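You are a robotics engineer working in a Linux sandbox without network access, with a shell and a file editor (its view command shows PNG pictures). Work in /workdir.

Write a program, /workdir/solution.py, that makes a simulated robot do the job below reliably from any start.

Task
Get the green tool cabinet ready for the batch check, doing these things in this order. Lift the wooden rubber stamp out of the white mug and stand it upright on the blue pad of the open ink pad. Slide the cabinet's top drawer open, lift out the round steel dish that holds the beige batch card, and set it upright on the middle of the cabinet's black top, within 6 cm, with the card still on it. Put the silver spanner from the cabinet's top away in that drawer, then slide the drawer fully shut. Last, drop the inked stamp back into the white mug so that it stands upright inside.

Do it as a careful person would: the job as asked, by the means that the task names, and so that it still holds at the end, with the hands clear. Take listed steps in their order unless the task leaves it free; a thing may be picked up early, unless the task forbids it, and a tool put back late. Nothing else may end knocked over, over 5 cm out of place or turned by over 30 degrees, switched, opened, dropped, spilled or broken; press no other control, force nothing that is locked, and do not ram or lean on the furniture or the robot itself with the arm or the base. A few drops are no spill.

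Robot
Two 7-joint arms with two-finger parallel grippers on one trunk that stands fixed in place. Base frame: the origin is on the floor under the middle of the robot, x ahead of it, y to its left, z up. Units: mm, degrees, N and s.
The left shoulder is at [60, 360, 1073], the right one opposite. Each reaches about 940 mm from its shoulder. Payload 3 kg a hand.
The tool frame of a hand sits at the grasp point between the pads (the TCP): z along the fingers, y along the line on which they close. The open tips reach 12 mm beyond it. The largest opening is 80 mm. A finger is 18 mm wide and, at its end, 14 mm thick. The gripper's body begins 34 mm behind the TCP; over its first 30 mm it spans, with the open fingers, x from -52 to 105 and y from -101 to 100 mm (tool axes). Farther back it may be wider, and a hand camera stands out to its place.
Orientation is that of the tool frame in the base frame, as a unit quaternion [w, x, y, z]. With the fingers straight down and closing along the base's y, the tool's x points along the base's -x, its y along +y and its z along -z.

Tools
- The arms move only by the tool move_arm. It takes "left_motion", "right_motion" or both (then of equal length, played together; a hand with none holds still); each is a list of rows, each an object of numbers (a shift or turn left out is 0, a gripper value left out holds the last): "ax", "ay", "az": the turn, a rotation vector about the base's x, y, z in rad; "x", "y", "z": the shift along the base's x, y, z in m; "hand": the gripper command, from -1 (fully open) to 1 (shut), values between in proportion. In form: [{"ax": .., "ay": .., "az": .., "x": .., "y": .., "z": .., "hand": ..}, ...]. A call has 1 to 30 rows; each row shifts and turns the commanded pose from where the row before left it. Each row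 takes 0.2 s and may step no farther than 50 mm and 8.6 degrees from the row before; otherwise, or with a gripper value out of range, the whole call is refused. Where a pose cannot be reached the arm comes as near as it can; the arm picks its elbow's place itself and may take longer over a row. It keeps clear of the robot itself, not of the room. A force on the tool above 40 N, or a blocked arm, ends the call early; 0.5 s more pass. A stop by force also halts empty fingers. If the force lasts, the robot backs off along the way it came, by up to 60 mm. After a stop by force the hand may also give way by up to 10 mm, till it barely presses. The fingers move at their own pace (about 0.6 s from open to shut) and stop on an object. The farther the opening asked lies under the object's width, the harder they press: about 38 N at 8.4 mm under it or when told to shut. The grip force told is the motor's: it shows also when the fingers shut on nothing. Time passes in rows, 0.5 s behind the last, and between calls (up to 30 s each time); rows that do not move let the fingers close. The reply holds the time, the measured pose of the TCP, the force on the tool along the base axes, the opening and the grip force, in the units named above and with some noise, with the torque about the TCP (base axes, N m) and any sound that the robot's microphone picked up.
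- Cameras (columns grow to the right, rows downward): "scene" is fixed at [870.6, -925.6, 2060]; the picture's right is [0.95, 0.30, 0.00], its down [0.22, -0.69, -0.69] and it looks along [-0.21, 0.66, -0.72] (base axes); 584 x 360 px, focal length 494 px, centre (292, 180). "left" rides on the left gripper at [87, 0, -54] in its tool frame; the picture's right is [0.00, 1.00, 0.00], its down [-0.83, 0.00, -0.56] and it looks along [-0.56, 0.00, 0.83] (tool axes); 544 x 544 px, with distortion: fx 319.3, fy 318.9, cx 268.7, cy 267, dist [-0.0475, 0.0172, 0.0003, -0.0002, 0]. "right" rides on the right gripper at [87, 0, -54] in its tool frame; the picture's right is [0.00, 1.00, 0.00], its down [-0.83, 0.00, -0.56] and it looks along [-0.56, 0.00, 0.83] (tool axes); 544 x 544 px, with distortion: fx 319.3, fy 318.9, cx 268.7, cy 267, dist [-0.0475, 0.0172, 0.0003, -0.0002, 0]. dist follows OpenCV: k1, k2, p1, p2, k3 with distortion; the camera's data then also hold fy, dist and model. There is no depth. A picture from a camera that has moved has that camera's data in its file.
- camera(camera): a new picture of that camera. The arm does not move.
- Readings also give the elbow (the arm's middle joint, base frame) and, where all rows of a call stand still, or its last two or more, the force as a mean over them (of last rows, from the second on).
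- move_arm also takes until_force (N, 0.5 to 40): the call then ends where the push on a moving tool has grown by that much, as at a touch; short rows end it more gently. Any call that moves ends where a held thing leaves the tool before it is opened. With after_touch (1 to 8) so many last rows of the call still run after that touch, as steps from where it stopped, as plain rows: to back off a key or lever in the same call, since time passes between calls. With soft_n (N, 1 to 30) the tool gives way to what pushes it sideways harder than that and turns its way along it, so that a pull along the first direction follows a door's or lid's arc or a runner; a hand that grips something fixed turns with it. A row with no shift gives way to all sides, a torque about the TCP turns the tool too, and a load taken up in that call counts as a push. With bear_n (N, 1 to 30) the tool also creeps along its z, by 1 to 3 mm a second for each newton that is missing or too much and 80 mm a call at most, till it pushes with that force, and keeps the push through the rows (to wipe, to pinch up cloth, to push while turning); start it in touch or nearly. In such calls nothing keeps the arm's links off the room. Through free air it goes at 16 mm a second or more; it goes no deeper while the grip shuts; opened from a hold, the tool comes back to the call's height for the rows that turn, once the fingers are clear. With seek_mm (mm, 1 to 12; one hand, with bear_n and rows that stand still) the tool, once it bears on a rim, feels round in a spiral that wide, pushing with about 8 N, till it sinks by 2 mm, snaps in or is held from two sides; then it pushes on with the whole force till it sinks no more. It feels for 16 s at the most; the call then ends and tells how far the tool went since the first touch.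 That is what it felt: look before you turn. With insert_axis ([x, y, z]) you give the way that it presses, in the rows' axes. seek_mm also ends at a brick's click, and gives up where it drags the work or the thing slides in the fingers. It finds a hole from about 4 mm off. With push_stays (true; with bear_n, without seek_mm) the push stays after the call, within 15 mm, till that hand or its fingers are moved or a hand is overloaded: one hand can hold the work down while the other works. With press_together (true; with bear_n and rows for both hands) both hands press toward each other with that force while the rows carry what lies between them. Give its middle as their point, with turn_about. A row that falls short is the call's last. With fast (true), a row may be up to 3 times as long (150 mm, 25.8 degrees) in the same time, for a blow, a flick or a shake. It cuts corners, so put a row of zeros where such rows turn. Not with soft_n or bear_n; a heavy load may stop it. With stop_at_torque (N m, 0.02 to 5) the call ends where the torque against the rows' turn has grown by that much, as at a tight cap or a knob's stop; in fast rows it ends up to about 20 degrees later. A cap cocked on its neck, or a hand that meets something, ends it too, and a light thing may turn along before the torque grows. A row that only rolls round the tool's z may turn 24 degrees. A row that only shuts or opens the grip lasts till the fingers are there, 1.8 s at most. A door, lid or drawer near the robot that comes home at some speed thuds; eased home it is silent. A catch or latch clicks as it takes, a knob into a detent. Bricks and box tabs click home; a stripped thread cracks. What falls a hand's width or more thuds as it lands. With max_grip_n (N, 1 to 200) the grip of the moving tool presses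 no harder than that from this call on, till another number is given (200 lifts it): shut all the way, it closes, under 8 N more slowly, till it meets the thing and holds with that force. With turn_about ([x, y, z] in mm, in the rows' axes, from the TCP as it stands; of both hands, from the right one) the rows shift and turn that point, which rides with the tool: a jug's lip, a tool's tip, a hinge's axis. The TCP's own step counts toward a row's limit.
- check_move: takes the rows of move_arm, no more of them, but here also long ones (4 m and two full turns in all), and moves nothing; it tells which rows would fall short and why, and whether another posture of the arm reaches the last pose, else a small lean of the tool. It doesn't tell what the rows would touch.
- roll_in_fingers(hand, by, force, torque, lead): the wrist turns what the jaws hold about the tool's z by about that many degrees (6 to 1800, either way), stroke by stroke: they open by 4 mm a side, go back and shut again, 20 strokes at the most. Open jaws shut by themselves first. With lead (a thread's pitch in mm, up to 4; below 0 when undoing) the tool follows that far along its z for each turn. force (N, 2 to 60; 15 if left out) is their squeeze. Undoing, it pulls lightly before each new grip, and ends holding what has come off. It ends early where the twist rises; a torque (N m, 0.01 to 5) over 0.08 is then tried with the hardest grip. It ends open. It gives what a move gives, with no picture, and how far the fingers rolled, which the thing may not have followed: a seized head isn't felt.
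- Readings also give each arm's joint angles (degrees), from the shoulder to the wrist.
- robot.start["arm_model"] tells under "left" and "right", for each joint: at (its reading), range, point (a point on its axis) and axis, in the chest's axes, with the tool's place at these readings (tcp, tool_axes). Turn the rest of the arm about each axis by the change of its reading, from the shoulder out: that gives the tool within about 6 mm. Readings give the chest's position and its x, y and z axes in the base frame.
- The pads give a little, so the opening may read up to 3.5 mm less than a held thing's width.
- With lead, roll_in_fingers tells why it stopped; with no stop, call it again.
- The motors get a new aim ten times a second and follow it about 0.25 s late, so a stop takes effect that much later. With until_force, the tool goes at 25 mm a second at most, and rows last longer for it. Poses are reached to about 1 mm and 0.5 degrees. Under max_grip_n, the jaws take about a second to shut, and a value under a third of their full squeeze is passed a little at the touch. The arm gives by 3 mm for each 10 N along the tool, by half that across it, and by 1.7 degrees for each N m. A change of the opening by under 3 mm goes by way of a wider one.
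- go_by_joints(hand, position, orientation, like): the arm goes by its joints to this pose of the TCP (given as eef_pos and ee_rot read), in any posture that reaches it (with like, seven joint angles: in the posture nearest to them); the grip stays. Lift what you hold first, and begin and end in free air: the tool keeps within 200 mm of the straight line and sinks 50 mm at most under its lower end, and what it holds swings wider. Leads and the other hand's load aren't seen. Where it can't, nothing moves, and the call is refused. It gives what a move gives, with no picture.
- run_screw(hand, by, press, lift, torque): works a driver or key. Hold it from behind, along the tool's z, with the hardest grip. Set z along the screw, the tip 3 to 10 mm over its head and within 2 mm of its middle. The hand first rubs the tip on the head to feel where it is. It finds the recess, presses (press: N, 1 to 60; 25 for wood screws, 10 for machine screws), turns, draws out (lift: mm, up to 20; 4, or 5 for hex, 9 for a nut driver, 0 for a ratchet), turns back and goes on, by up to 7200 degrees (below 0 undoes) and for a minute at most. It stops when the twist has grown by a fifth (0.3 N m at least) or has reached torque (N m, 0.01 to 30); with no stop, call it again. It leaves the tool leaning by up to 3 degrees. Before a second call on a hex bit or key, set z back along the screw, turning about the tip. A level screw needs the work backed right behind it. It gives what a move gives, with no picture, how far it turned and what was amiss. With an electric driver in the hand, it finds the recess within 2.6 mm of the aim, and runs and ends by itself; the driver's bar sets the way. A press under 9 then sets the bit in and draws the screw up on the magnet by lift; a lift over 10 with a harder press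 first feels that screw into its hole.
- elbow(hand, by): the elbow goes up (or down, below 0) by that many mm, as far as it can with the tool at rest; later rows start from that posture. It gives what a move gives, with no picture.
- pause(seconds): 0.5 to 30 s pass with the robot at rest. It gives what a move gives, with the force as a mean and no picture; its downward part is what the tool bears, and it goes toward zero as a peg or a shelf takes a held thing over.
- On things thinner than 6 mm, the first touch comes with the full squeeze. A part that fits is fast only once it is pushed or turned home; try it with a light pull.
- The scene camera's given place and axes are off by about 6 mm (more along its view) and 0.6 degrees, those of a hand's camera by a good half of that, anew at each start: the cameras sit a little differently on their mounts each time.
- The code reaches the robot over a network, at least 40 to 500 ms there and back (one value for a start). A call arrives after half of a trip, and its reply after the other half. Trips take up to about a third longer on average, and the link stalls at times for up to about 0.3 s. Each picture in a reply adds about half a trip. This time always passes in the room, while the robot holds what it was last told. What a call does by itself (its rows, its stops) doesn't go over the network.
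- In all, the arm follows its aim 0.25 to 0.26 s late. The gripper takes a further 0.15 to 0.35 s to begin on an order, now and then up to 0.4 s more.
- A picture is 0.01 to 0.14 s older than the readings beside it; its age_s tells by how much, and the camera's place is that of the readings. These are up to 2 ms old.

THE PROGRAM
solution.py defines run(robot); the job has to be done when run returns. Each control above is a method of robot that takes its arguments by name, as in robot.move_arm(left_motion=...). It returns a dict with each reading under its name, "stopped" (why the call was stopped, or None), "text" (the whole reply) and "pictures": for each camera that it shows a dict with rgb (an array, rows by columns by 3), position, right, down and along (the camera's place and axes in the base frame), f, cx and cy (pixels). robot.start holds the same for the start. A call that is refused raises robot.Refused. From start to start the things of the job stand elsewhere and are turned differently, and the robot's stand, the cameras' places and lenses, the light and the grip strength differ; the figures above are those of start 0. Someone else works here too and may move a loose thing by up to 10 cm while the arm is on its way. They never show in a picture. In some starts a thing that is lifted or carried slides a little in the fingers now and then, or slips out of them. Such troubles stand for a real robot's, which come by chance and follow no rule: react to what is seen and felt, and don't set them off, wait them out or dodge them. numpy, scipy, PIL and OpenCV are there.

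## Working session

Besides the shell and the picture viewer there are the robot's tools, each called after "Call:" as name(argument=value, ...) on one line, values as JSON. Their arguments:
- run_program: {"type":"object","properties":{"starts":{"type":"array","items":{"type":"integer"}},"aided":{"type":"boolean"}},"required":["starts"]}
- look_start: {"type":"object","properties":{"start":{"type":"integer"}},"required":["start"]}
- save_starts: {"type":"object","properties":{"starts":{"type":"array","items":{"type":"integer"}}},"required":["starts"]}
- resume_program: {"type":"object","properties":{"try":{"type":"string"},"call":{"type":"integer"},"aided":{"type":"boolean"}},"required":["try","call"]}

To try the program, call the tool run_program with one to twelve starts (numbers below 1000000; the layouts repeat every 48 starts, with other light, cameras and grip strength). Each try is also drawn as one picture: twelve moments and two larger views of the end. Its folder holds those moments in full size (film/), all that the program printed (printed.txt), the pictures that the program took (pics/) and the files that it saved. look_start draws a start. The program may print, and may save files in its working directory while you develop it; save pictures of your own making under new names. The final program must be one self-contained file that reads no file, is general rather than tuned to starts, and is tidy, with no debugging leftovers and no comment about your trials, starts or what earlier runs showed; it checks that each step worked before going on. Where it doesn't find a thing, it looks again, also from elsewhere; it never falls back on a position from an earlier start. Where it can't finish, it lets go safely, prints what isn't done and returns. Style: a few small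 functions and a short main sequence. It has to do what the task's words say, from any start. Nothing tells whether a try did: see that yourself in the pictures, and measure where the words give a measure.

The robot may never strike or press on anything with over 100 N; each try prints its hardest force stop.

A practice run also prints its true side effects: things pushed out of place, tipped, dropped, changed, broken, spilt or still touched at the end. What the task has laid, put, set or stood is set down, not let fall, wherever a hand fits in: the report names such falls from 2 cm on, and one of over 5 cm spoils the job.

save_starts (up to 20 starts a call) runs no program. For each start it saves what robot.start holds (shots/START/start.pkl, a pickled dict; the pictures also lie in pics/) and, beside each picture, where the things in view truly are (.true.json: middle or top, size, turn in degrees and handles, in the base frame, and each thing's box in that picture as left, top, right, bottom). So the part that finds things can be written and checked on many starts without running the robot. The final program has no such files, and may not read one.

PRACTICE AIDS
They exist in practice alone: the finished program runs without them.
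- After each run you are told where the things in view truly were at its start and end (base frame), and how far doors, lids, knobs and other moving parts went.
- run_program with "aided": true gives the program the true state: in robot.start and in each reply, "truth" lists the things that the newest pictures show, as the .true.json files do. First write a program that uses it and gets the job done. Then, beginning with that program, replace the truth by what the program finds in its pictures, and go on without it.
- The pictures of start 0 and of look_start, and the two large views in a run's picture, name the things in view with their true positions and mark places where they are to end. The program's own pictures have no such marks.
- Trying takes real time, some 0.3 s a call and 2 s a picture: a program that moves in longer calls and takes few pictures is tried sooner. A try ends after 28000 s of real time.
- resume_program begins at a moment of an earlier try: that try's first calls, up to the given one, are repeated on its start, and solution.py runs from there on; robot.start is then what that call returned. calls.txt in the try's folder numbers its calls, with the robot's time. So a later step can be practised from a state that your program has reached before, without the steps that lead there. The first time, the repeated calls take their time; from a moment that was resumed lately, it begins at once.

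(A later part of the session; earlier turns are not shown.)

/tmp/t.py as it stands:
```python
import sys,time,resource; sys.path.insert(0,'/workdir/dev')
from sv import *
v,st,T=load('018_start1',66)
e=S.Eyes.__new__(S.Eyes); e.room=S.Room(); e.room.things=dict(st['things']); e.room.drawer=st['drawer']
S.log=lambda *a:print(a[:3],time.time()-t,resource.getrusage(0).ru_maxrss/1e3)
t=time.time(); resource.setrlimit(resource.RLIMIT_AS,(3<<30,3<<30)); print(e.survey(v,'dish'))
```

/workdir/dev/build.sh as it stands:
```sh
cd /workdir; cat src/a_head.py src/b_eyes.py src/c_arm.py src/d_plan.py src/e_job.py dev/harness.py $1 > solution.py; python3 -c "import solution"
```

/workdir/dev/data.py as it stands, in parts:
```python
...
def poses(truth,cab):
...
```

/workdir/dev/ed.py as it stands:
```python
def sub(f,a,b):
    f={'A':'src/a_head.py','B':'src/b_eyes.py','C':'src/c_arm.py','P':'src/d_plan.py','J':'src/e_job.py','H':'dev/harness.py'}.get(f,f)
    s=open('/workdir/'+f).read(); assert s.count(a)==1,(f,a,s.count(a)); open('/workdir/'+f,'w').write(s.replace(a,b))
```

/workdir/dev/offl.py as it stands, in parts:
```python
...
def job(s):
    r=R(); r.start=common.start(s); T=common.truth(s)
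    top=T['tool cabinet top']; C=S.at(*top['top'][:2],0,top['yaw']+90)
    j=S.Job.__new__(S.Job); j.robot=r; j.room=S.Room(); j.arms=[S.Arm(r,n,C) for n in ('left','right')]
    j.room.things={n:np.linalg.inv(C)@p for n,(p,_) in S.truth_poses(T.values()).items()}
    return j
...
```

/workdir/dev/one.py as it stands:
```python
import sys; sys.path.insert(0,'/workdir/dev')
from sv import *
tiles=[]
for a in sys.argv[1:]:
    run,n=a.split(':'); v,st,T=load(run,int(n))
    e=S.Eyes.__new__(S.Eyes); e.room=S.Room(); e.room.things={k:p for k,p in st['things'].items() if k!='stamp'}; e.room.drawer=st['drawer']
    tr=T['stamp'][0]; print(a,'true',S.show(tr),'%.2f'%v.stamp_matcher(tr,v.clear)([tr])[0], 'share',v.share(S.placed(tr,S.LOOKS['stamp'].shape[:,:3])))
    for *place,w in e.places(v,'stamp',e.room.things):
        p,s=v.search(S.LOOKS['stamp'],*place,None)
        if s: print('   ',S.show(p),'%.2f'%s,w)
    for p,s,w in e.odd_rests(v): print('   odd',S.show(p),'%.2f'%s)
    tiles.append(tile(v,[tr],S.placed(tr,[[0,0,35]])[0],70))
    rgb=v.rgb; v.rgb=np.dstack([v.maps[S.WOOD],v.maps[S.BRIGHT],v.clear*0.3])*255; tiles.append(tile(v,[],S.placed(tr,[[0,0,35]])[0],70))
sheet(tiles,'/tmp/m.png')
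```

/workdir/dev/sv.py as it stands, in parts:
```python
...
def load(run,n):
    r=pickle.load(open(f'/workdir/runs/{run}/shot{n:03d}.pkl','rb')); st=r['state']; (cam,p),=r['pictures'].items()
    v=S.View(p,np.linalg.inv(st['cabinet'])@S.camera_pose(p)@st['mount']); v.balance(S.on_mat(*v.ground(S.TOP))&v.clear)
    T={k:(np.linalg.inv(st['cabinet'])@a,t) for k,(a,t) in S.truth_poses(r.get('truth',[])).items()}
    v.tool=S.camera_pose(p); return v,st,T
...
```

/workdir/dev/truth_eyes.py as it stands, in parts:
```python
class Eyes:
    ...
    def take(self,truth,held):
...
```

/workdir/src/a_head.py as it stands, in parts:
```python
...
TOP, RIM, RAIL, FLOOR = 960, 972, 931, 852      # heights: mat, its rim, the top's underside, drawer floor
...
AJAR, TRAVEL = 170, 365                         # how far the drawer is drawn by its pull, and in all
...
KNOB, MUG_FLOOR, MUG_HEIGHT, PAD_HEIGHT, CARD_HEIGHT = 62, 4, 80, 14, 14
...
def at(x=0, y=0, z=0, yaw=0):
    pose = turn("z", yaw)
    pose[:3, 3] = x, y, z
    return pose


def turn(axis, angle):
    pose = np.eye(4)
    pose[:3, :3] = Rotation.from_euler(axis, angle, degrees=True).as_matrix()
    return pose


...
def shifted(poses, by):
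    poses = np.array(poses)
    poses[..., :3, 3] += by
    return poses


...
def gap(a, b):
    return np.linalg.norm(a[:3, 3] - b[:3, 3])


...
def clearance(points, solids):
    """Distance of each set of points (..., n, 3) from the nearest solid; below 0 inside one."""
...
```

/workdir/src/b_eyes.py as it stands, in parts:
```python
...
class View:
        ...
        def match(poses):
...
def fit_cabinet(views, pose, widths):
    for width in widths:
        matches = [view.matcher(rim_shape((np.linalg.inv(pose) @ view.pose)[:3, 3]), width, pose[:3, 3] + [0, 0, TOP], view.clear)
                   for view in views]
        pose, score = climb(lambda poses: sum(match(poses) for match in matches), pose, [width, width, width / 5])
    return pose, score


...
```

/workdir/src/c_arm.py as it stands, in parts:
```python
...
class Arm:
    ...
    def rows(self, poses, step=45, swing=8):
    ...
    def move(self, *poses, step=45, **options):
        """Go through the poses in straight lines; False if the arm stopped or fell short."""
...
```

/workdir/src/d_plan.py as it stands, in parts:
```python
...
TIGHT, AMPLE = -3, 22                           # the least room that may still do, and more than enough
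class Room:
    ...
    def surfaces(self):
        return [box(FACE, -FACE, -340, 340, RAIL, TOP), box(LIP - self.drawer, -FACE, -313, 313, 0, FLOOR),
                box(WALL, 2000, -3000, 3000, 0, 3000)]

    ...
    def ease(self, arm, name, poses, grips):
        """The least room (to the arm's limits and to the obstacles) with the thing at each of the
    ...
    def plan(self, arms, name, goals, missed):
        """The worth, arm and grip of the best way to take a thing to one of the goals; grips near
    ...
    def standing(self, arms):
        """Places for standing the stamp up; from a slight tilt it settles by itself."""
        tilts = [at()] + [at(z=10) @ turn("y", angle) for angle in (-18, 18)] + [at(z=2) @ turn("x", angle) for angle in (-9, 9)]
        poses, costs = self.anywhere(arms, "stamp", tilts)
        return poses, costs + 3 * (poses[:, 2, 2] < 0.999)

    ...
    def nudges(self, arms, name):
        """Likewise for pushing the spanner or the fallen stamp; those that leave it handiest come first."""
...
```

```bash
cd /workdir && cat runs/018_start1/printed.txt; tail -3 runs/018_start1/calls.txt; ls -la --time-style=full-iso runs/018_start1 | tail -8; ls -la --time-style=full-iso runs/018_start*/log.txt; ls runs/018_start1/pics | tail -3; df -h /workdir /tmp | cat; du -sh runs; cat /sys/fs/cgroup/memory.max /sys/fs/cgroup/memory.events 2>/dev/null; ps aux | head -20
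```

```text
64 132.4 s go_by_joints
65 136.8 s go_by_joints
66 136.9 s camera
-rw-r--r--  1 agent agent  890761 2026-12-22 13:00:54.947133705 +0000 shot022.pkl
-rw-r--r--  1 agent agent  890760 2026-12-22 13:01:01.739310726 +0000 shot028.pkl
-rw-r--r--  1 agent agent  890760 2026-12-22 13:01:07.648703042 +0000 shot033.pkl
-rw-r--r--  1 agent agent  890760 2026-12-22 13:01:11.538023057 +0000 shot035.pkl
-rw-r--r--  1 agent agent  890760 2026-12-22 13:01:15.338023239 +0000 shot037.pkl
-rw-r--r--  1 agent agent  890760 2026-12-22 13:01:22.579132740 +0000 shot043.pkl
-rw-r--r--  1 agent agent  890715 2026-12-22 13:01:56.104473817 +0000 shot066.pkl
-rw-r--r--  1 agent agent   69039 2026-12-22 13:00:10.955325252 +0000 solution.py
-rw-r--r-- 1 agent agent  6688 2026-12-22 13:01:56.104187606 +0000 runs/018_start1/log.txt
-rw-r--r-- 1 agent agent 13717 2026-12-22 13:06:17.340812758 +0000 runs/018_start10/log.txt
-rw-r--r-- 1 agent agent 21968 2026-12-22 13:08:47.115595360 +0000 runs/018_start12/log.txt
-rw-r--r-- 1 agent agent 17741 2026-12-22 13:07:15.129725811 +0000 runs/018_start13/log.txt
-rw-r--r-- 1 agent agent 19316 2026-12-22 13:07:24.607845874 +0000 runs/018_start14/log.txt
-rw-r--r-- 1 agent agent 22397 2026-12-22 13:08:32.852937027 +0000 runs/018_start2/log.txt
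-rw-r--r-- 1 agent agent 12593 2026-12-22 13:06:01.636921548 +0000 runs/018_start3/log.txt
-rw-r--r-- 1 agent agent 17542 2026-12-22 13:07:29.735308795 +0000 runs/018_start5/log.txt
-rw-r--r-- 1 agent agent 23590 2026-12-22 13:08:39.632152059 +0000 runs/018_start6/log.txt
-rw-r--r-- 1 agent agent 17887 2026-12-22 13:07:07.571176787 +0000 runs/018_start7/log.txt
-rw-r--r-- 1 agent agent 16425 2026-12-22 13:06:44.159058781 +0000 runs/018_start8/log.txt
-rw-r--r-- 1 agent agent 12039 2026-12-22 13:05:17.152438051 +0000 runs/018_start9/log.txt
054_left.png
086_right.json
086_right.png
Filesystem      Size  Used Avail Use% Mounted on
/dev/vda        252G  3.8G   78G   5% /
/dev/vda        252G  3.8G   78G   5% /
1.7G	runs
USER       PID %CPU %MEM    VSZ   RSS TTY      STAT START   TIME COMMAND
root         1  0.6  0.3  65492 13312 ?        S<Ll 12:16   0:22 /process_api --firecracker-init --addr 0.0.0.0:2024 --max-ws-buffer-size 32768 --block-local-connections --log-vsock-port 5002 --control-vsock-port 5001 --listen-vsock-port 2024 --tcp-readiness-only --auth-required
root         2  0.0  0.0      0     0 ?        S    12:16   0:00 [kthreadd]
root         3  0.0  0.0      0     0 ?        S    12:16   0:00 [pool_workqueue_release]
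root         4  0.0  0.0      0     0 ?        I<   12:16   0:00 [kworker/R-rcu_gp]
root         5  0.0  0.0      0     0 ?        I<   12:16   0:00 [kworker/R-sync_wq]
root         6  0.0  0.0      0     0 ?        I<   12:16   0:00 [kworker/R-kvfree_rcu_reclaim]
root         7  0.0  0.0      0     0 ?        I<   12:16   0:00 [kworker/R-slub_flushwq]
root         8  0.0  0.0      0     0 ?        I<   12:16   0:00 [kworker/R-netns]
root        10  0.0  0.0      0     0 ?        I<   12:16   0:00 [kworker/0:0H-kblockd]
root        13  0.0  0.0      0     0 ?        I<   12:16   0:00 [kworker/R-mm_percpu_wq]
root        14  0.0  0.0      0     0 ?        S    12:16   0:00 [ksoftirqd/0]
root        15  0.0  0.0      0     0 ?        I    12:16   0:00 [rcu_preempt]
root        16  0.0  0.0      0     0 ?        S    12:16   0:00 [rcu_exp_par_gp_kthread_worker/0]
root        17  0.0  0.0      0     0 ?        S    12:16   0:00 [rcu_exp_gp_kthread_worker]
root        18  0.0  0.0      0     0 ?        S    12:16   0:00 [migration/0]
root        19  0.0  0.0      0     0 ?        I<   12:16   0:00 [kworker/R-vmap_drain]
root        20  0.0  0.0      0     0 ?        I<   12:16   0:00 [kworker/R-vmap_drain_helpers]
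root        21  0.0  0.0      0     0 ?        S    12:16   0:00 [cpuhp/0]
root        22  0.0  0.0      0     0 ?        S    12:16   0:00 [cpuhp/1]
```

```bash
cd /workdir && python3 - <<'E'
import sys; sys.path.insert(0,'dev')
from ed import sub
sub('B','''            if len(poses) > 1000:
                return np.concatenate([match(half) for half in np.array_split(poses, 2)])
''','')
sub('B','''        return match

    def search(''','''        return lambda poses: np.concatenate([match(poses[first:first + 500]) for first in range(0, len(poses), 500)])

    def search(''')
sub('B','''        self.views = [self.base_view''','''        views = [self.base_view''')
sub('B','''view.clear)(poses) for view in self.views)''','''view.clear)(poses) for view in views)''')
sub('B','''fit_cabinet(self.views, poses''','''fit_cabinet(views, poses''')
sub('B','''        self.rays = np.dstack([columns, rows, np.ones_like(rows)]) @ np.linalg.inv(self.lens).T''','''        self.rays = np.float32(np.dstack([columns, rows, np.ones_like(rows)]) @ np.linalg.inv(self.lens).T)''')
sub('B','''            score *= score > 0 and''','''            if name == "stamp" and score > 0 and pose[2, 3] == TOP + MUG_FLOOR:
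                pose = at(*pose[:3, 3])                 # only the round knob shows in the mug
            score *= score > 0 and''')
E
sh dev/build.sh; python3 /tmp/t.py; rm -rf runs/00* runs/01[0-2]_*; sed -n '/^#11[0-9] /,$p' runs/018_start10/log.txt | cut -c1-200 | tail -22; grep -A3 "^#59 " runs/018_start10/log.txt | cut -c1-400; python3 dev/one.py 018_start10:$(grep -o "^#[0-9]* camera" runs/018_start10/log.txt | tail -1 | tr -dc 0-9)
```

```text
import 92.884
eyes peak 60 cur 0 rss 181
5 peak 36 cur 15 rss 181
9 peak 50 cur 15 rss 181
14 peak 50 cur 15 rss 181
16 peak 50 cur 15 rss 181
22 peak 50 cur 15 rss 181
28 peak 50 cur 15 rss 181
33 peak 50 cur 15 rss 181
35 peak 50 cur 15 rss 181
37 peak 50 cur 15 rss 181
43 peak 50 cur 15 rss 181
66 peak 50 cur 15 rss 181
#115 292.2 L go_b 0  [ -78.7  224.5 1220.5] F [0 0 0] w 38.0 q [-40 -12  -1 110   0  82   1]
#116 293.7 L move 2  [ -78.4  223.3 1137.6] F [0 0 0] w 38.0 q [-39 -12  -1 122   0  70   1]
#117 camera left
   see pad 0.93 [-83 228 974] y171 err [-2.1 -0.4 -0. ]
   see stamp! 1.06 [-79 226 974] y170 err [-0.2 -1.2 -0.1]
#118 301.6 L move 5  [ -79.1  225.7 1067.7] F [0 0 0] w 38.0 q [-38  -9  -2 129   0  60  -5]
#119 303.8 L move 6 4 [ -78.8  225.  1041.6] F [0 0 0] w 38.0 q [-38  -7  -2 132   0  56  -5]
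#120 306.1 L move 1  [ -78.6  225.8 1042. ] F [ 0 -1  0] w 30.0 q [-38  -7  -2 132   0  56  -5]
#121 308.4 L move 6  [ -77.3  227.3 1120.4] F [ 0  0 -1] w 0.1 q [-38 -11  -3 124   0  67  -5]
#122 310.0 L move 1  [ -77.2  227.3 1120.2] F [-1  0  0] w 37.7 q [-38 -11  -3 124   0  67  -5]
#123 311.2 L move 1  [ -77.2  227.3 1120.2] F [0 1 0] w 37.7 q [-38 -11  -3 124   0  67  -5]
#124 312.9 L move 3  [ -79.7  227.3 1216.7] F [ 0  0 -1] w 37.7 q [-37 -13  -3 111  -1  81  -5]
      off [-1.   0.9 -3.3] lean 0
#125 315.1 L go_b 0  [-308.7  225.5 1370.2] F [0 0 1] w 37.7 q [-37 -49   1 117  -1 102   8]
#126 camera left
   see dish 0.72 [  0   2 960] y83 err [-2.  -1.9 -0. ]
   see mug 0.68 [ -68 -164  960] y1 err [-1.1 -2.  -0. ]
   see pad 0.62 [-83 225 974] y170 err [-2.1 -0.4 -0. ]
   see stamp! 0.70 [-74 188 976] y-10 t89 err [  4.5  -1.  -17.2] WRONG true [-79 189 993] y174 t103 tilt 102
plan stamp -inf None False
#127 322.2 L go_b 0  [-119.5   99.8 1349.9] F [0 0 0] w 37.7 q [-27  -9   2  87   0 102   0]
cpu 39.719283712
#59 138.4 L move 24  [  -4.5   57.  1101. ] F [ 0  0 -2] w 5.0 q [  46  -11  -75  135  -39    6 -132] the left upper arm leant on something, up to 15 N stopped in row 24 (left hand): the arm was blocked; the commanded pose is now the measured one
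      off [-13.5   5.9   0.4] lean 44
#60 camera left
#61 142.1 L move 2  [   8.9   49.1 1101.6] F [ 0  0 -3] w 5.0 q [  60  -14  -87  133  -33    5 -140]
018_start10:126 true [-79 189 993] y174 t103 0.68 share 1.0
    [-116  139  960] y162 -0.29 1
    [-74 188 976] y-10 t89 0.72 1
    [-88 185 995] y92 t108 0.60 1
   odd [-79 188 988] y-8 t98 0.77
```

View /tmp/m.png

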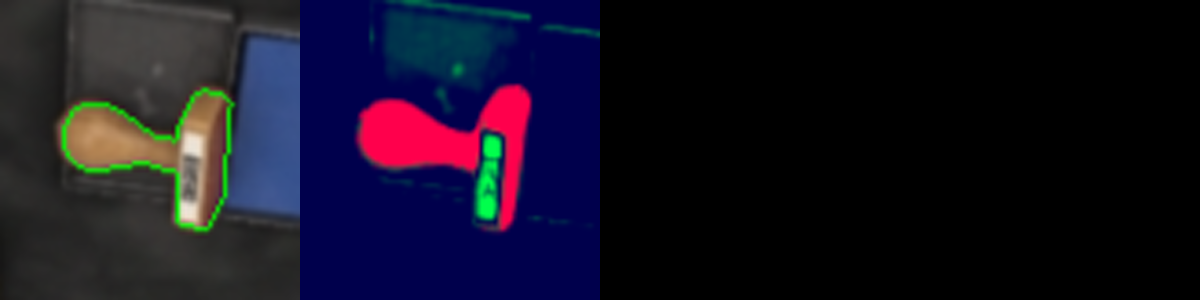

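```bash
cd /workdir && python3 - <<'E'
import sys; sys.path.insert(0,'dev')
from ed import sub
sub('P','''"pad": [(x, y, 2, 42) for x in (-22, 22) for y in (0, 72)],''','''"pad": [(x, y, z, 42) for x in (-22, 22) for y, z in ((0, 2), (72, -7))],''')
sub('P','''        ease[good] = np.minimum.reduce([ease[good], body, 2 * room + 3, 12 * clearance(tips[:, 0], self.surfaces()) + 8])
        return ease
''','''        room = np.minimum(2 * room + 3, 12 * clearance(tips[:, 0], self.surfaces()) + 8)
        ease[good] = np.minimum.reduce([ease[good], body, np.maximum(room, room / 5)])
        return ease - 30 * (ease <= 0) - 100 * (ease <= TIGHT)
''')
sub('P','''        ease = self.ease(arm, name, poses, grips)
        worth = ease - 30 * (ease <= 0) - 100 * (ease <= TIGHT) - costs[:, None]
''','''        worth = self.ease(arm, name, poses, grips) - costs[:, None]
''')
sub('P','''good = np.flatnonzero(take > 0)''','''good = np.flatnonzero(take > -100)''')
sub('P','''np.minimum(np.where(take > 0, take, take - 100)[:, good], put)''','''np.minimum(take[:, good], put)''')
sub('P','''        poses in each of the grips, on the whole way up from there."""''','''        poses in each of the grips, on the whole way up from there; below -100 where that can't work."""''')
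sub('J','''            if worth < -70:''','''            if worth < -100:''')
sub('J','''        return widest
''','''        return widest - 7 * (200 < widest < TRAVEL)
''')
sub('C','''        for pose in poses:
            shift = pose''','''        for pose, step in zip(poses, np.broadcast_to(steps, len(poses))):
            shift = pose''')
sub('C','''    def rows(self, poses, step=45, swing=8):''','''    def rows(self, poses, steps, swing=8):''')
sub('C','''self.rows(poses, step=1000, swing=170)''','''self.rows(poses, 1000, swing=170)''')
sub('C','''        self.move(near, pose, step=6, until_force=force)''','''        last = shifted(pose, (near - pose)[:3, 3] * 20 / max(gap(near, pose), 20))
        self.move(near, last, pose, step=(6, 6, 3), until_force=force)''')
sub('J','''                if arm.move(shifted(start, by - 25 * way), step=5, until_force=15):
                    arm.move(shifted(start, by), step=2, until_force=12)
''','''                arm.move(shifted(start, by - 25 * way), shifted(start, by), step=(5, 2), until_force=14)
''')
E
sh dev/build.sh; cat > /tmp/t.py <<'E'
import sys,time,resource; sys.path.insert(0,'/workdir/dev')
from offl import *
import pickle
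st=pickle.load(open('/workdir/runs/018_start10/shot126.pkl','rb'))['state']
j=job(10); room=j.room; room.things=dict(st['things']); room.things['stamp']=S.at(-74,188,976,-10)@S.turn('x',89)
p=room.plan(j.arms,'stamp',room.standing(j.arms),[]); print(p[0],p[1].name, (room.things['stamp']@p[2]).round(1), len(room.nudges(j.arms,'stamp')))
E
python3 /tmp/t.py
```

```text
8.688671874999997 left [[ -0.2  -1.    0.1 -85. ]
 [ -0.9   0.2   0.5 125.5]
 [ -0.5   0.   -0.9 981.4]
 [  0.    0.    0.    1. ]] 0
```

Call:
run_program(starts=[10,1,9,15,16,17,19,20,21,22,26,27], aided=true)

```text
start 10: the program ran to its end; ended at 265 s after 117 calls; force stops 0; side effects: none; picture: runs/019_start10/film.png
truly, at the start (base frame, mm): rubber stamp middle [717.0, 414.0, 1003.0], turned 45.0 degrees; ink pad top [433.0, 681.0, 974.0], turned -144.0 degrees; top tool cabinet drawer middle [579.0, 509.0, 872.0], slid to 0.0 (shut 0.0, open 375.0); tool cabinet top top [649.0, 578.0, 960.0], turned -45.0 degrees; spanner middle [529.0, 438.0, 964.0], turned 134.0 degrees; enamel mug middle [728.0, 425.0, 1000.0], turned 45.0 degrees; ink pad middle [454.0, 652.0, 968.0], turned -144.0 degrees
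truly, at the end (base frame, mm): rubber stamp middle [718.0, 415.0, 1003.0], turned 45.0 degrees; ink pad top [433.0, 681.0, 974.0], turned -144.0 degrees; top tool cabinet drawer middle [579.0, 509.0, 872.0], slid to -0.0 (shut 0.0, open 375.0); steel parts dish middle [650.0, 578.0, 977.0], turned 107.0 degrees; tool cabinet top top [649.0, 578.0, 960.0], turned -45.0 degrees; enamel mug middle [728.0, 425.0, 1000.0], turned 45.0 degrees; ink pad middle [454.0, 652.0, 968.0], turned -144.0 degrees; batch card middle [650.0, 578.0, 974.0], turned 107.0 degrees; green sole unit middle [458.0, -670.0, 921.0], turned 135.0 degrees
truly, parts that move: top tool cabinet drawer slides from 0 (shut) to 375 (open) mm: 0 at the start, 0 to 216.3 on the way, -0 at the end; second tool cabinet drawer slides from 0 (shut) to 375 (open) mm: 0 at the start, 0 to 0 on the way, 0 at the end; third tool cabinet drawer slides from 0 (shut) to 375 (open) mm: 0 at the start, 0 to 0 on the way, 0 at the end; fourth tool cabinet drawer slides from 0 (shut) to 375 (open) mm: 0 at the start, 0 to 0 on the way, 0 at the end

start 1: the program ran to its end; ended at 343 s after 157 calls; force stops 0; side effects: none; picture: runs/019_start1/film.png
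truly, at the start (base frame, mm): rubber stamp middle [790.0, -300.0, 1003.0], turned 0.0 degrees; ink pad top [916.0, 38.0, 974.0], turned -76.0 degrees; top tool cabinet drawer middle [719.0, -100.0, 872.0], slid to 0.0 (shut 0.0, open 375.0); tool cabinet top top [818.0, -100.0, 960.0], turned -90.0 degrees; spanner middle [723.0, 41.0, 964.0], turned -11.0 degrees; enamel mug middle [805.0, -300.0, 1000.0], turned 0.0 degrees
truly, at the end (base frame, mm): rubber stamp middle [788.0, -301.0, 1003.0], turned 0.0 degrees; ink pad top [916.0, 38.0, 974.0], turned -76.0 degrees; top tool cabinet drawer middle [719.0, -100.0, 872.0], slid to -0.0 (shut 0.0, open 375.0); steel parts dish middle [817.0, -98.0, 977.0], turned 40.0 degrees; tool cabinet top top [818.0, -100.0, 960.0], turned -90.0 degrees; enamel mug middle [805.0, -301.0, 1000.0], turned 0.0 degrees
truly, parts that move: top tool cabinet drawer slides from 0 (shut) to 375 (open) mm: 0 at the start, 0 to 366 on the way, -0 at the end; second tool cabinet drawer slides from 0 (shut) to 375 (open) mm: 0 at the start, 0 to 0 on the way, 0 at the end; third tool cabinet drawer slides from 0 (shut) to 375 (open) mm: 0 at the start, 0 to 0 on the way, 0 at the end; fourth tool cabinet drawer slides from 0 (shut) to 375 (open) mm: 0 at the start, 0 to 0 on the way, 0 at the end

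start 9: the program ran to its end; ended at 329 s after 159 calls; force stops 0; side effects: none; picture: runs/019_start9/film.png
truly, at the start (base frame, mm): rubber stamp middle [850.0, -192.0, 1003.0], turned 0.0 degrees; ink pad top [831.0, 191.0, 974.0], turned 88.0 degrees; top tool cabinet drawer middle [819.0, 50.0, 872.0], slid to 0.0 (shut 0.0, open 375.0); tool cabinet top top [918.0, 50.0, 960.0], turned -90.0 degrees; spanner middle [738.0, -10.0, 964.0], turned 70.0 degrees; enamel mug middle [865.0, -192.0, 1000.0], turned 0.0 degrees; ink pad middle [795.0, 192.0, 968.0], turned 88.0 degrees
truly, at the end (base frame, mm): rubber stamp middle [849.0, -191.0, 1003.0], turned 164.0 degrees; ink pad top [831.0, 191.0, 974.0], turned 88.0 degrees; top tool cabinet drawer middle [819.0, 50.0, 872.0], slid to -0.0 (shut 0.0, open 375.0); steel parts dish middle [896.0, 54.0, 977.0], turned -156.0 degrees; tool cabinet top top [918.0, 50.0, 960.0], turned -90.0 degrees; enamel mug middle [865.0, -191.0, 1000.0], turned 0.0 degrees; rubber mallet middle [470.0, -728.0, 929.0], turned 85.0 degrees
truly, parts that move: top tool cabinet drawer slides from 0 (shut) to 375 (open) mm: 0 at the start, 0 to 364.7 on the way, -0 at the end; second tool cabinet drawer slides from 0 (shut) to 375 (open) mm: 0 at the start, 0 to 0 on the way, 0 at the end; third tool cabinet drawer slides from 0 (shut) to 375 (open) mm: 0 at the start, 0 to 0 on the way, 0 at the end; fourth tool cabinet drawer slides from 0 (shut) to 375 (open) mm: 0 at the start, 0 to 0 on the way, 0 at the end

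start 15: the program ran to its end; ended at 369 s after 163 calls; force stops 0; side effects: none; picture: runs/019_start15/film.png
truly, at the start (base frame, mm): rubber stamp middle [776.0, -150.0, 1003.0], turned 0.0 degrees; ink pad top [938.0, 318.0, 974.0], turned 114.0 degrees; top tool cabinet drawer middle [719.0, 50.0, 872.0], slid to 0.0 (shut 0.0, open 375.0); tool cabinet top top [818.0, 50.0, 960.0], turned -90.0 degrees; spanner middle [647.0, 0.0, 964.0], turned -110.0 degrees; enamel mug middle [791.0, -150.0, 1000.0], turned 0.0 degrees; ink pad middle [905.0, 303.0, 968.0], turned 114.0 degrees
truly, at the end (base frame, mm): rubber stamp middle [777.0, -148.0, 1003.0], turned -1.0 degrees; ink pad top [938.0, 318.0, 974.0], turned 114.0 degrees; top tool cabinet drawer middle [719.0, 50.0, 872.0], slid to -0.0 (shut 0.0, open 375.0); steel parts dish middle [816.0, 53.0, 977.0], turned 39.0 degrees; tool cabinet top top [818.0, 50.0, 960.0], turned -90.0 degrees; enamel mug middle [791.0, -149.0, 1000.0], turned 0.0 degrees; rubber mallet middle [370.0, -728.0, 929.0], turned 85.0 degrees
truly, parts that move: top tool cabinet drawer slides from 0 (shut) to 375 (open) mm: 0 at the start, 0 to 364.6 on the way, -0 at the end; second tool cabinet drawer slides from 0 (shut) to 375 (open) mm: 0 at the start, 0 to 0 on the way, 0 at the end; third tool cabinet drawer slides from 0 (shut) to 375 (open) mm: 0 at the start, 0 to 0 on the way, 0 at the end; fourth tool cabinet drawer slides from 0 (shut) to 375 (open) mm: 0 at the start, 0 to 0 on the way, 0 at the end

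start 16: the program ran to its end; ended at 290 s after 127 calls; force stops 0; side effects: none; picture: runs/019_start16/film.png
truly, at the start (base frame, mm): rubber stamp middle [750.0, -118.0, 1003.0], turned 0.0 degrees; ink pad top [859.0, 206.0, 974.0], turned -36.0 degrees; top tool cabinet drawer middle [719.0, 0.0, 872.0], slid to 0.0 (shut 0.0, open 375.0); tool cabinet top top [818.0, 0.0, 960.0], turned -90.0 degrees; spanner middle [679.0, 219.0, 964.0], turned -154.0 degrees; enamel mug middle [765.0, -118.0, 1000.0], turned 0.0 degrees
truly, at the end (base frame, mm): rubber stamp middle [755.0, -122.0, 1003.0], turned -45.0 degrees; ink pad top [859.0, 206.0, 974.0], turned -36.0 degrees; top tool cabinet drawer middle [719.0, 0.0, 872.0], slid to -0.0 (shut 0.0, open 375.0); steel parts dish middle [820.0, 1.0, 977.0], turned 18.0 degrees; tool cabinet top top [818.0, 0.0, 960.0], turned -90.0 degrees; enamel mug middle [771.0, -121.0, 1000.0], turned -1.0 degrees
truly, parts that move: top tool cabinet drawer slides from 0 (shut) to 375 (open) mm: 0 at the start, 0 to 365.4 on the way, -0 at the end; second tool cabinet drawer slides from 0 (shut) to 375 (open) mm: 0 at the start, 0 to 0 on the way, 0 at the end; third tool cabinet drawer slides from 0 (shut) to 375 (open) mm: 0 at the start, 0 to 0 on the way, 0 at the end; fourth tool cabinet drawer slides from 0 (shut) to 375 (open) mm: 0 at the start, 0 to 0 on the way, 0 at the end

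start 17: the program ran to its end; ended at 332 s after 148 calls; force stops 0; side effects: mug tipped; mug was pushed out of place; mug was dropped, not set down; picture: runs/019_start17/film.png
truly, at the start (base frame, mm): rubber stamp middle [714.0, -200.0, 1003.0], turned 0.0 degrees; ink pad top [718.0, 246.0, 974.0], turned -101.0 degrees; top tool cabinet drawer middle [719.0, 0.0, 872.0], slid to 0.0 (shut 0.0, open 375.0); tool cabinet top top [818.0, 0.0, 960.0], turned -90.0 degrees; spanner middle [637.0, -9.0, 964.0], turned -109.0 degrees; enamel mug middle [729.0, -200.0, 1000.0], turned 0.0 degrees; ink pad middle [754.0, 239.0, 968.0], turned -101.0 degrees
truly, at the end (base frame, mm): rubber stamp middle [864.0, 306.0, 986.0], turned -7.0 degrees; ink pad top [714.0, 246.0, 974.0], turned -100.0 degrees; top tool cabinet drawer middle [719.0, 0.0, 872.0], slid to -0.0 (shut 0.0, open 375.0); steel parts dish middle [821.0, 3.0, 977.0], turned 39.0 degrees; tool cabinet top top [818.0, 0.0, 960.0], turned -90.0 degrees; enamel mug middle [821.0, 318.0, 996.0], turned 84.0 degrees
truly, parts that move: top tool cabinet drawer slides from 0 (shut) to 375 (open) mm: 0 at the start, 0 to 361.4 on the way, -0 at the end; second tool cabinet drawer slides from 0 (shut) to 375 (open) mm: 0 at the start, 0 to 0 on the way, 0 at the end; third tool cabinet drawer slides from 0 (shut) to 375 (open) mm: 0 at the start, 0 to 0 on the way, 0 at the end; fourth tool cabinet drawer slides from 0 (shut) to 375 (open) mm: 0 at the start, 0 to 0 on the way, 0 at the end
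Stopped: I can't find the stamp. Not done: put the stamp back in the mug

start 19: the program ran to its end; ended at 298 s after 117 calls; force stops 0; side effects: none; picture: runs/019_start19/film.png
truly, at the start (base frame, mm): rubber stamp middle [791.0, 340.0, 1003.0], turned 45.0 degrees; ink pad top [705.0, 738.0, 974.0], turned 117.0 degrees; top tool cabinet drawer middle [685.0, 402.0, 872.0], slid to 0.0 (shut 0.0, open 375.0); tool cabinet top top [755.0, 472.0, 960.0], turned -45.0 degrees; spanner middle [668.0, 527.0, 964.0], turned 41.0 degrees; enamel mug middle [802.0, 351.0, 1000.0], turned 45.0 degrees
truly, at the end (base frame, mm): rubber stamp middle [795.0, 338.0, 1003.0], turned 150.0 degrees; ink pad top [705.0, 738.0, 974.0], turned 117.0 degrees; top tool cabinet drawer middle [685.0, 402.0, 872.0], slid to -0.0 (shut 0.0, open 375.0); steel parts dish middle [754.0, 473.0, 977.0], turned -136.0 degrees; tool cabinet top top [755.0, 472.0, 960.0], turned -45.0 degrees; enamel mug middle [805.0, 351.0, 1000.0], turned 44.0 degrees
truly, parts that move: top tool cabinet drawer slides from 0 (shut) to 375 (open) mm: 0 at the start, 0 to 365 on the way, -0 at the end; second tool cabinet drawer slides from 0 (shut) to 375 (open) mm: 0 at the start, 0 to 0 on the way, 0 at the end; third tool cabinet drawer slides from 0 (shut) to 375 (open) mm: 0 at the start, 0 to 0 on the way, 0 at the end; fourth tool cabinet drawer slides from 0 (shut) to 375 (open) mm: 0 at the start, 0 to 0 on the way, 0 at the end

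start 20: the program ran to its end; ended at 321 s after 160 calls; force stops 0; side effects: none; picture: runs/019_start20/film.png
truly, at the start (base frame, mm): rubber stamp middle [898.0, -50.0, 1003.0], turned 45.0 degrees; ink pad top [815.0, 305.0, 974.0], turned 101.0 degrees; top tool cabinet drawer middle [756.0, 49.0, 872.0], slid to 0.0 (shut 0.0, open 375.0); tool cabinet top top [826.0, 119.0, 960.0], turned -45.0 degrees; spanner middle [583.0, 160.0, 964.0], turned 121.0 degrees; enamel mug middle [909.0, -39.0, 1000.0], turned 45.0 degrees
truly, at the end (base frame, mm): rubber stamp middle [898.0, -49.0, 1003.0], turned 15.0 degrees; ink pad top [815.0, 305.0, 974.0], turned 101.0 degrees; top tool cabinet drawer middle [756.0, 49.0, 872.0], slid to -0.0 (shut 0.0, open 375.0); steel parts dish middle [826.0, 119.0, 977.0], turned 64.0 degrees; tool cabinet top top [826.0, 119.0, 960.0], turned -45.0 degrees; enamel mug middle [906.0, -39.0, 1000.0], turned 45.0 degrees
truly, parts that move: top tool cabinet drawer slides from 0 (shut) to 375 (open) mm: 0 at the start, 0 to 363.5 on the way, -0 at the end; second tool cabinet drawer slides from 0 (shut) to 375 (open) mm: 0 at the start, 0 to 0 on the way, 0 at the end; third tool cabinet drawer slides from 0 (shut) to 375 (open) mm: 0 at the start, 0 to 0 on the way, 0 at the end; fourth tool cabinet drawer slides from 0 (shut) to 375 (open) mm: 0 at the start, 0 to 0 on the way, 0 at the end

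start 21: the program ran to its end; ended at 426 s after 175 calls; force stops 0; side effects: none; picture: runs/019_start21/film.png
truly, at the start (base frame, mm): rubber stamp middle [744.0, -250.0, 1003.0], turned 0.0 degrees; ink pad top [933.0, 94.0, 974.0], turned 28.0 degrees; top tool cabinet drawer middle [769.0, -50.0, 872.0], slid to 0.0 (shut 0.0, open 375.0); tool cabinet top top [868.0, -50.0, 960.0], turned -90.0 degrees; spanner middle [736.0, 36.0, 964.0], turned -85.0 degrees; enamel mug middle [759.0, -250.0, 1000.0], turned 0.0 degrees
truly, at the end (base frame, mm): rubber stamp middle [746.0, -251.0, 1003.0], turned -1.0 degrees; ink pad top [933.0, 94.0, 974.0], turned 28.0 degrees; top tool cabinet drawer middle [769.0, -50.0, 872.0], slid to -0.0 (shut 0.0, open 375.0); steel parts dish middle [865.0, -54.0, 977.0], turned 100.0 degrees; tool cabinet top top [868.0, -50.0, 960.0], turned -90.0 degrees; enamel mug middle [760.0, -252.0, 1000.0], turned -2.0 degrees
truly, parts that move: top tool cabinet drawer slides from 0 (shut) to 375 (open) mm: 0 at the start, 0 to 364.6 on the way, -0 at the end; second tool cabinet drawer slides from 0 (shut) to 375 (open) mm: 0 at the start, 0 to 0 on the way, 0 at the end; third tool cabinet drawer slides from 0 (shut) to 375 (open) mm: 0 at the start, 0 to 0 on the way, 0 at the end; fourth tool cabinet drawer slides from 0 (shut) to 375 (open) mm: 0 at the start, 0 to 0 on the way, 0 at the end

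start 22: the program ran to its end; ended at 259 s after 119 calls; force stops 0; side effects: none; picture: runs/019_start22/film.png
truly, at the start (base frame, mm): rubber stamp middle [820.0, 312.0, 1003.0], turned 45.0 degrees; ink pad top [606.0, 658.0, 974.0], turned -114.0 degrees; top tool cabinet drawer middle [685.0, 402.0, 872.0], slid to 0.0 (shut 0.0, open 375.0); tool cabinet top top [755.0, 472.0, 960.0], turned -45.0 degrees; spanner middle [638.0, 412.0, 964.0], turned 153.0 degrees; enamel mug middle [830.0, 322.0, 1000.0], turned 45.0 degrees
truly, at the end (base frame, mm): rubber stamp middle [822.0, 312.0, 1003.0], turned -30.0 degrees; ink pad top [606.0, 659.0, 974.0], turned -114.0 degrees; top tool cabinet drawer middle [685.0, 402.0, 872.0], slid to -0.0 (shut 0.0, open 375.0); steel parts dish middle [759.0, 477.0, 977.0], turned 47.0 degrees; tool cabinet top top [755.0, 472.0, 960.0], turned -45.0 degrees; enamel mug middle [831.0, 323.0, 1000.0], turned 45.0 degrees; ink pad middle [639.0, 644.0, 968.0], turned -114.0 degrees
truly, parts that move: top tool cabinet drawer slides from 0 (shut) to 375 (open) mm: 0 at the start, 0 to 363.6 on the way, -0 at the end; second tool cabinet drawer slides from 0 (shut) to 375 (open) mm: 0 at the start, 0 to 0 on the way, 0 at the end; third tool cabinet drawer slides from 0 (shut) to 375 (open) mm: 0 at the start, 0 to 0 on the way, 0 at the end; fourth tool cabinet drawer slides from 0 (shut) to 375 (open) mm: 0 at the start, 0 to 0 on the way, 0 at the end

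start 26: the program ran to its end; ended at 455 s after 199 calls; force stops 0; side effects: none; picture: runs/019_start26/film.png
truly, at the start (base frame, mm): rubber stamp middle [708.0, -250.0, 1003.0], turned 0.0 degrees; ink pad top [819.0, 132.0, 974.0], turned 25.0 degrees; top tool cabinet drawer middle [719.0, -50.0, 872.0], slid to 0.0 (shut 0.0, open 375.0); tool cabinet top top [818.0, -50.0, 960.0], turned -90.0 degrees; spanner middle [652.0, -85.0, 964.0], turned 124.0 degrees; enamel mug middle [723.0, -250.0, 1000.0], turned 0.0 degrees; ink pad middle [804.0, 165.0, 968.0], turned 25.0 degrees
truly, at the end (base frame, mm): rubber stamp middle [709.0, -250.0, 1003.0], turned 0.0 degrees; ink pad top [819.0, 132.0, 974.0], turned 25.0 degrees; top tool cabinet drawer middle [719.0, -50.0, 872.0], slid to -0.0 (shut 0.0, open 375.0); steel parts dish middle [818.0, -48.0, 977.0], turned -140.0 degrees; tool cabinet top top [818.0, -50.0, 960.0], turned -90.0 degrees; enamel mug middle [723.0, -250.0, 1000.0], turned 0.0 degrees
truly, parts that move: top tool cabinet drawer slides from 0 (shut) to 375 (open) mm: 0 at the start, 0 to 363 on the way, -0 at the end; second tool cabinet drawer slides from 0 (shut) to 375 (open) mm: 0 at the start, 0 to 0 on the way, 0 at the end; third tool cabinet drawer slides from 0 (shut) to 375 (open) mm: 0 at the start, 0 to 0 on the way, 0 at the end; fourth tool cabinet drawer slides from 0 (shut) to 375 (open) mm: 0 at the start, 0 to 0 on the way, 0 at the end

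start 27: the program ran to its end; ended at 386 s after 169 calls; force stops 0; side effects: stamp on the floor; picture: runs/019_start27/film.png
truly, at the start (base frame, mm): rubber stamp middle [750.0, -238.0, 1003.0], turned 0.0 degrees; ink pad top [858.0, 170.0, 974.0], turned -168.0 degrees; top tool cabinet drawer middle [719.0, -100.0, 872.0], slid to 0.0 (shut 0.0, open 375.0); tool cabinet top top [818.0, -100.0, 960.0], turned -90.0 degrees; spanner middle [668.0, -183.0, 964.0], turned -85.0 degrees; enamel mug middle [765.0, -238.0, 1000.0], turned 0.0 degrees
truly, at the end (base frame, mm): rubber stamp middle [515.0, 304.0, 16.0], turned 70.0 degrees; ink pad top [859.0, 170.0, 974.0], turned -168.0 degrees; top tool cabinet drawer middle [719.0, -100.0, 872.0], slid to -0.0 (shut 0.0, open 375.0); steel parts dish middle [815.0, -98.0, 977.0], turned 84.0 degrees; tool cabinet top top [818.0, -100.0, 960.0], turned -90.0 degrees; enamel mug middle [765.0, -238.0, 1000.0], turned 0.0 degrees
truly, parts that move: top tool cabinet drawer slides from 0 (shut) to 375 (open) mm: 0 at the start, 0 to 363.3 on the way, -0 at the end; second tool cabinet drawer slides from 0 (shut) to 375 (open) mm: 0 at the start, 0 to 0 on the way, 0 at the end; third tool cabinet drawer slides from 0 (shut) to 375 (open) mm: 0 at the start, 0 to 0 on the way, 0 at the end
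Stopped: I can't find the stamp. Not done: put the stamp back in the mug
```

```bash
cd /workdir && sed -n '/^#5 /,/^#30 /p' runs/019_start17/log.txt | cut -c1-230 | grep -v "see span"; echo ....; sed -n '/^drawer -/,$p' runs/019_start27/log.txt | cut -c1-200 | grep -v "see pad\|see dish" | head -60
```

```text
#5 11.8 R go_b 0  [-277.5  -14.1 1369.7] F [0 0 0] w 80.1 q [32  9  7 64 -7 99 34]
#6 camera right
   see mug! 0.50 [-105 -202  960] y0 err [ 2.2 -4.4 -0. ]
   see pad! 0.90 [-100  245  974] y-101 err [ 2.6 -3.4 -0. ]
   see stamp! 0.86 [-105 -202  964] y0 err [ 1.1 -4.1 -0. ]
plan stamp 10.3 left True
#7 16.8 R go_b 0  [-325.3 -560.2 1349.8] F [0 0 0] w 80.1 q [-26  -9   1  87   0 102   0]
#8 18.2 L move 1  [-326.   564.9 1350. ] F [-1  0  0] w 37.5 q [-24  -9  -1  87   0 102   0]
#9 21.9 L go_b 0  [-140.9 -164.4 1219.9] F [-1  0 -1] w 37.5 q [ 52  34 -20  61  17  55 -12]
#10 23.1 L move 2  [-141.1 -165.8 1138.8] F [ 0 -1  0] w 37.5 q [ 53  34 -18  74  18  43 -14]
#11 camera left
   see mug 0.55 [-105 -198  960] y3 err [ 1.9 -0.  -0. ]
   see stamp! 1.15 [-105 -199  964] y0 err [ 1.2 -0.8 -0. ]
#12 27.1 L move 7  [-103.7 -199.1 1058.7] F [0 1 0] w 37.5 q [ 51  49 -18  59  22  42 -15]
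#13 29.5 L move 9 4 [-104.3 -200.  1034.6] F [0 0 0] w 37.5 q [ 51  50 -17  61  22  40 -15]
#14 30.7 L move 1  [-104.3 -200.1 1034.6] F [0 0 0] w 29.5 q [ 51  50 -17  61  22  40 -15]
#15 32.6 L move 7  [-104.4 -200.7 1123.5] F [0 0 0] w 29.5 q [ 49  49 -17  50  19  52 -12]
#16 camera left
   held stamp! 0.95 [-105 -198 1052] y-1 err [ 0.9  0.8 -0.9]
   see mug 0.30 [-105 -198  960] y0 err [ 1.1 -0.1 -0. ]
#17 37.1 L move 14  [ -88.   129.9 1140.8] F [0 0 0] w 29.5 q [ 73  30 -60  93  -1  51  56]
#18 camera left
   held stamp! 0.92 [ -89  128 1069] y78 err [ 0.2 -0.7 -1.2]
   see pad! 0.88 [-101  248  974] y-101 err [ 1.2 -0.6 -0. ]
#19 39.8 L move 5  [-100.8  246.2 1124.5] F [-1  0 -1] w 29.4 q [ 76  20 -68 108  -7  40  52]
#20 camera left
   held stamp! 0.90 [-103  247 1052] y77 err [-0.7  1.4 -0.5]
#21 41.8 L move 2  [-100.5  247.5 1125.1] F [ 0 -1  0] w 29.4 q [ 76  20 -68 109  -6  39  53]
#22 46.4 L move 21 3 [-100.4  250.6 1045.5] F [0 0 0] w 29.4 q [ 70  25 -62 115  -3  29  53] stopped in row 19 (left hand): touch
early -0.46409044909204056
#23 47.6 L move 1  [-100.4  250.5 1045.5] F [0 0 0] w 37.6 q [ 70  25 -62 115  -3  29  53]
#24 48.8 L move 3  [-101.4  250.9 1099.7] F [0 0 0] w 37.6 q [ 74  21 -66 112  -6  35  53]
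#25 49.8 L move 2  [-145.3  222.1 1141.2] F [1 0 0] w 37.6 q [ 96  10 -82 114 -21  43  64]
#26 camera left
   see pad 0.83 [-103  247  974] y-101 err [-0.5 -0.7 -0. ]
   see stamp! 0.97 [-101  249  974] y76 err [ 0.8 -0.4 -0. ]
#27 52.1 L move 2  [-146.5  222.4 1219.6] F [0 0 0] w 37.6 q [111   8 -96 106 -19  53  60]
#28 56.7 L go_b 0  [-325.8  565.2 1350.4] F [0 0 0] w 37.6 q [-25  -9   0  87   0 101   0]
pull right 50 0
#30 58.7 R move 1  [-324.8 -560.3 1350.1] F [ 1  0 -1] w 50.2 q [-26  -9   1  87   0 102   0]
....
```

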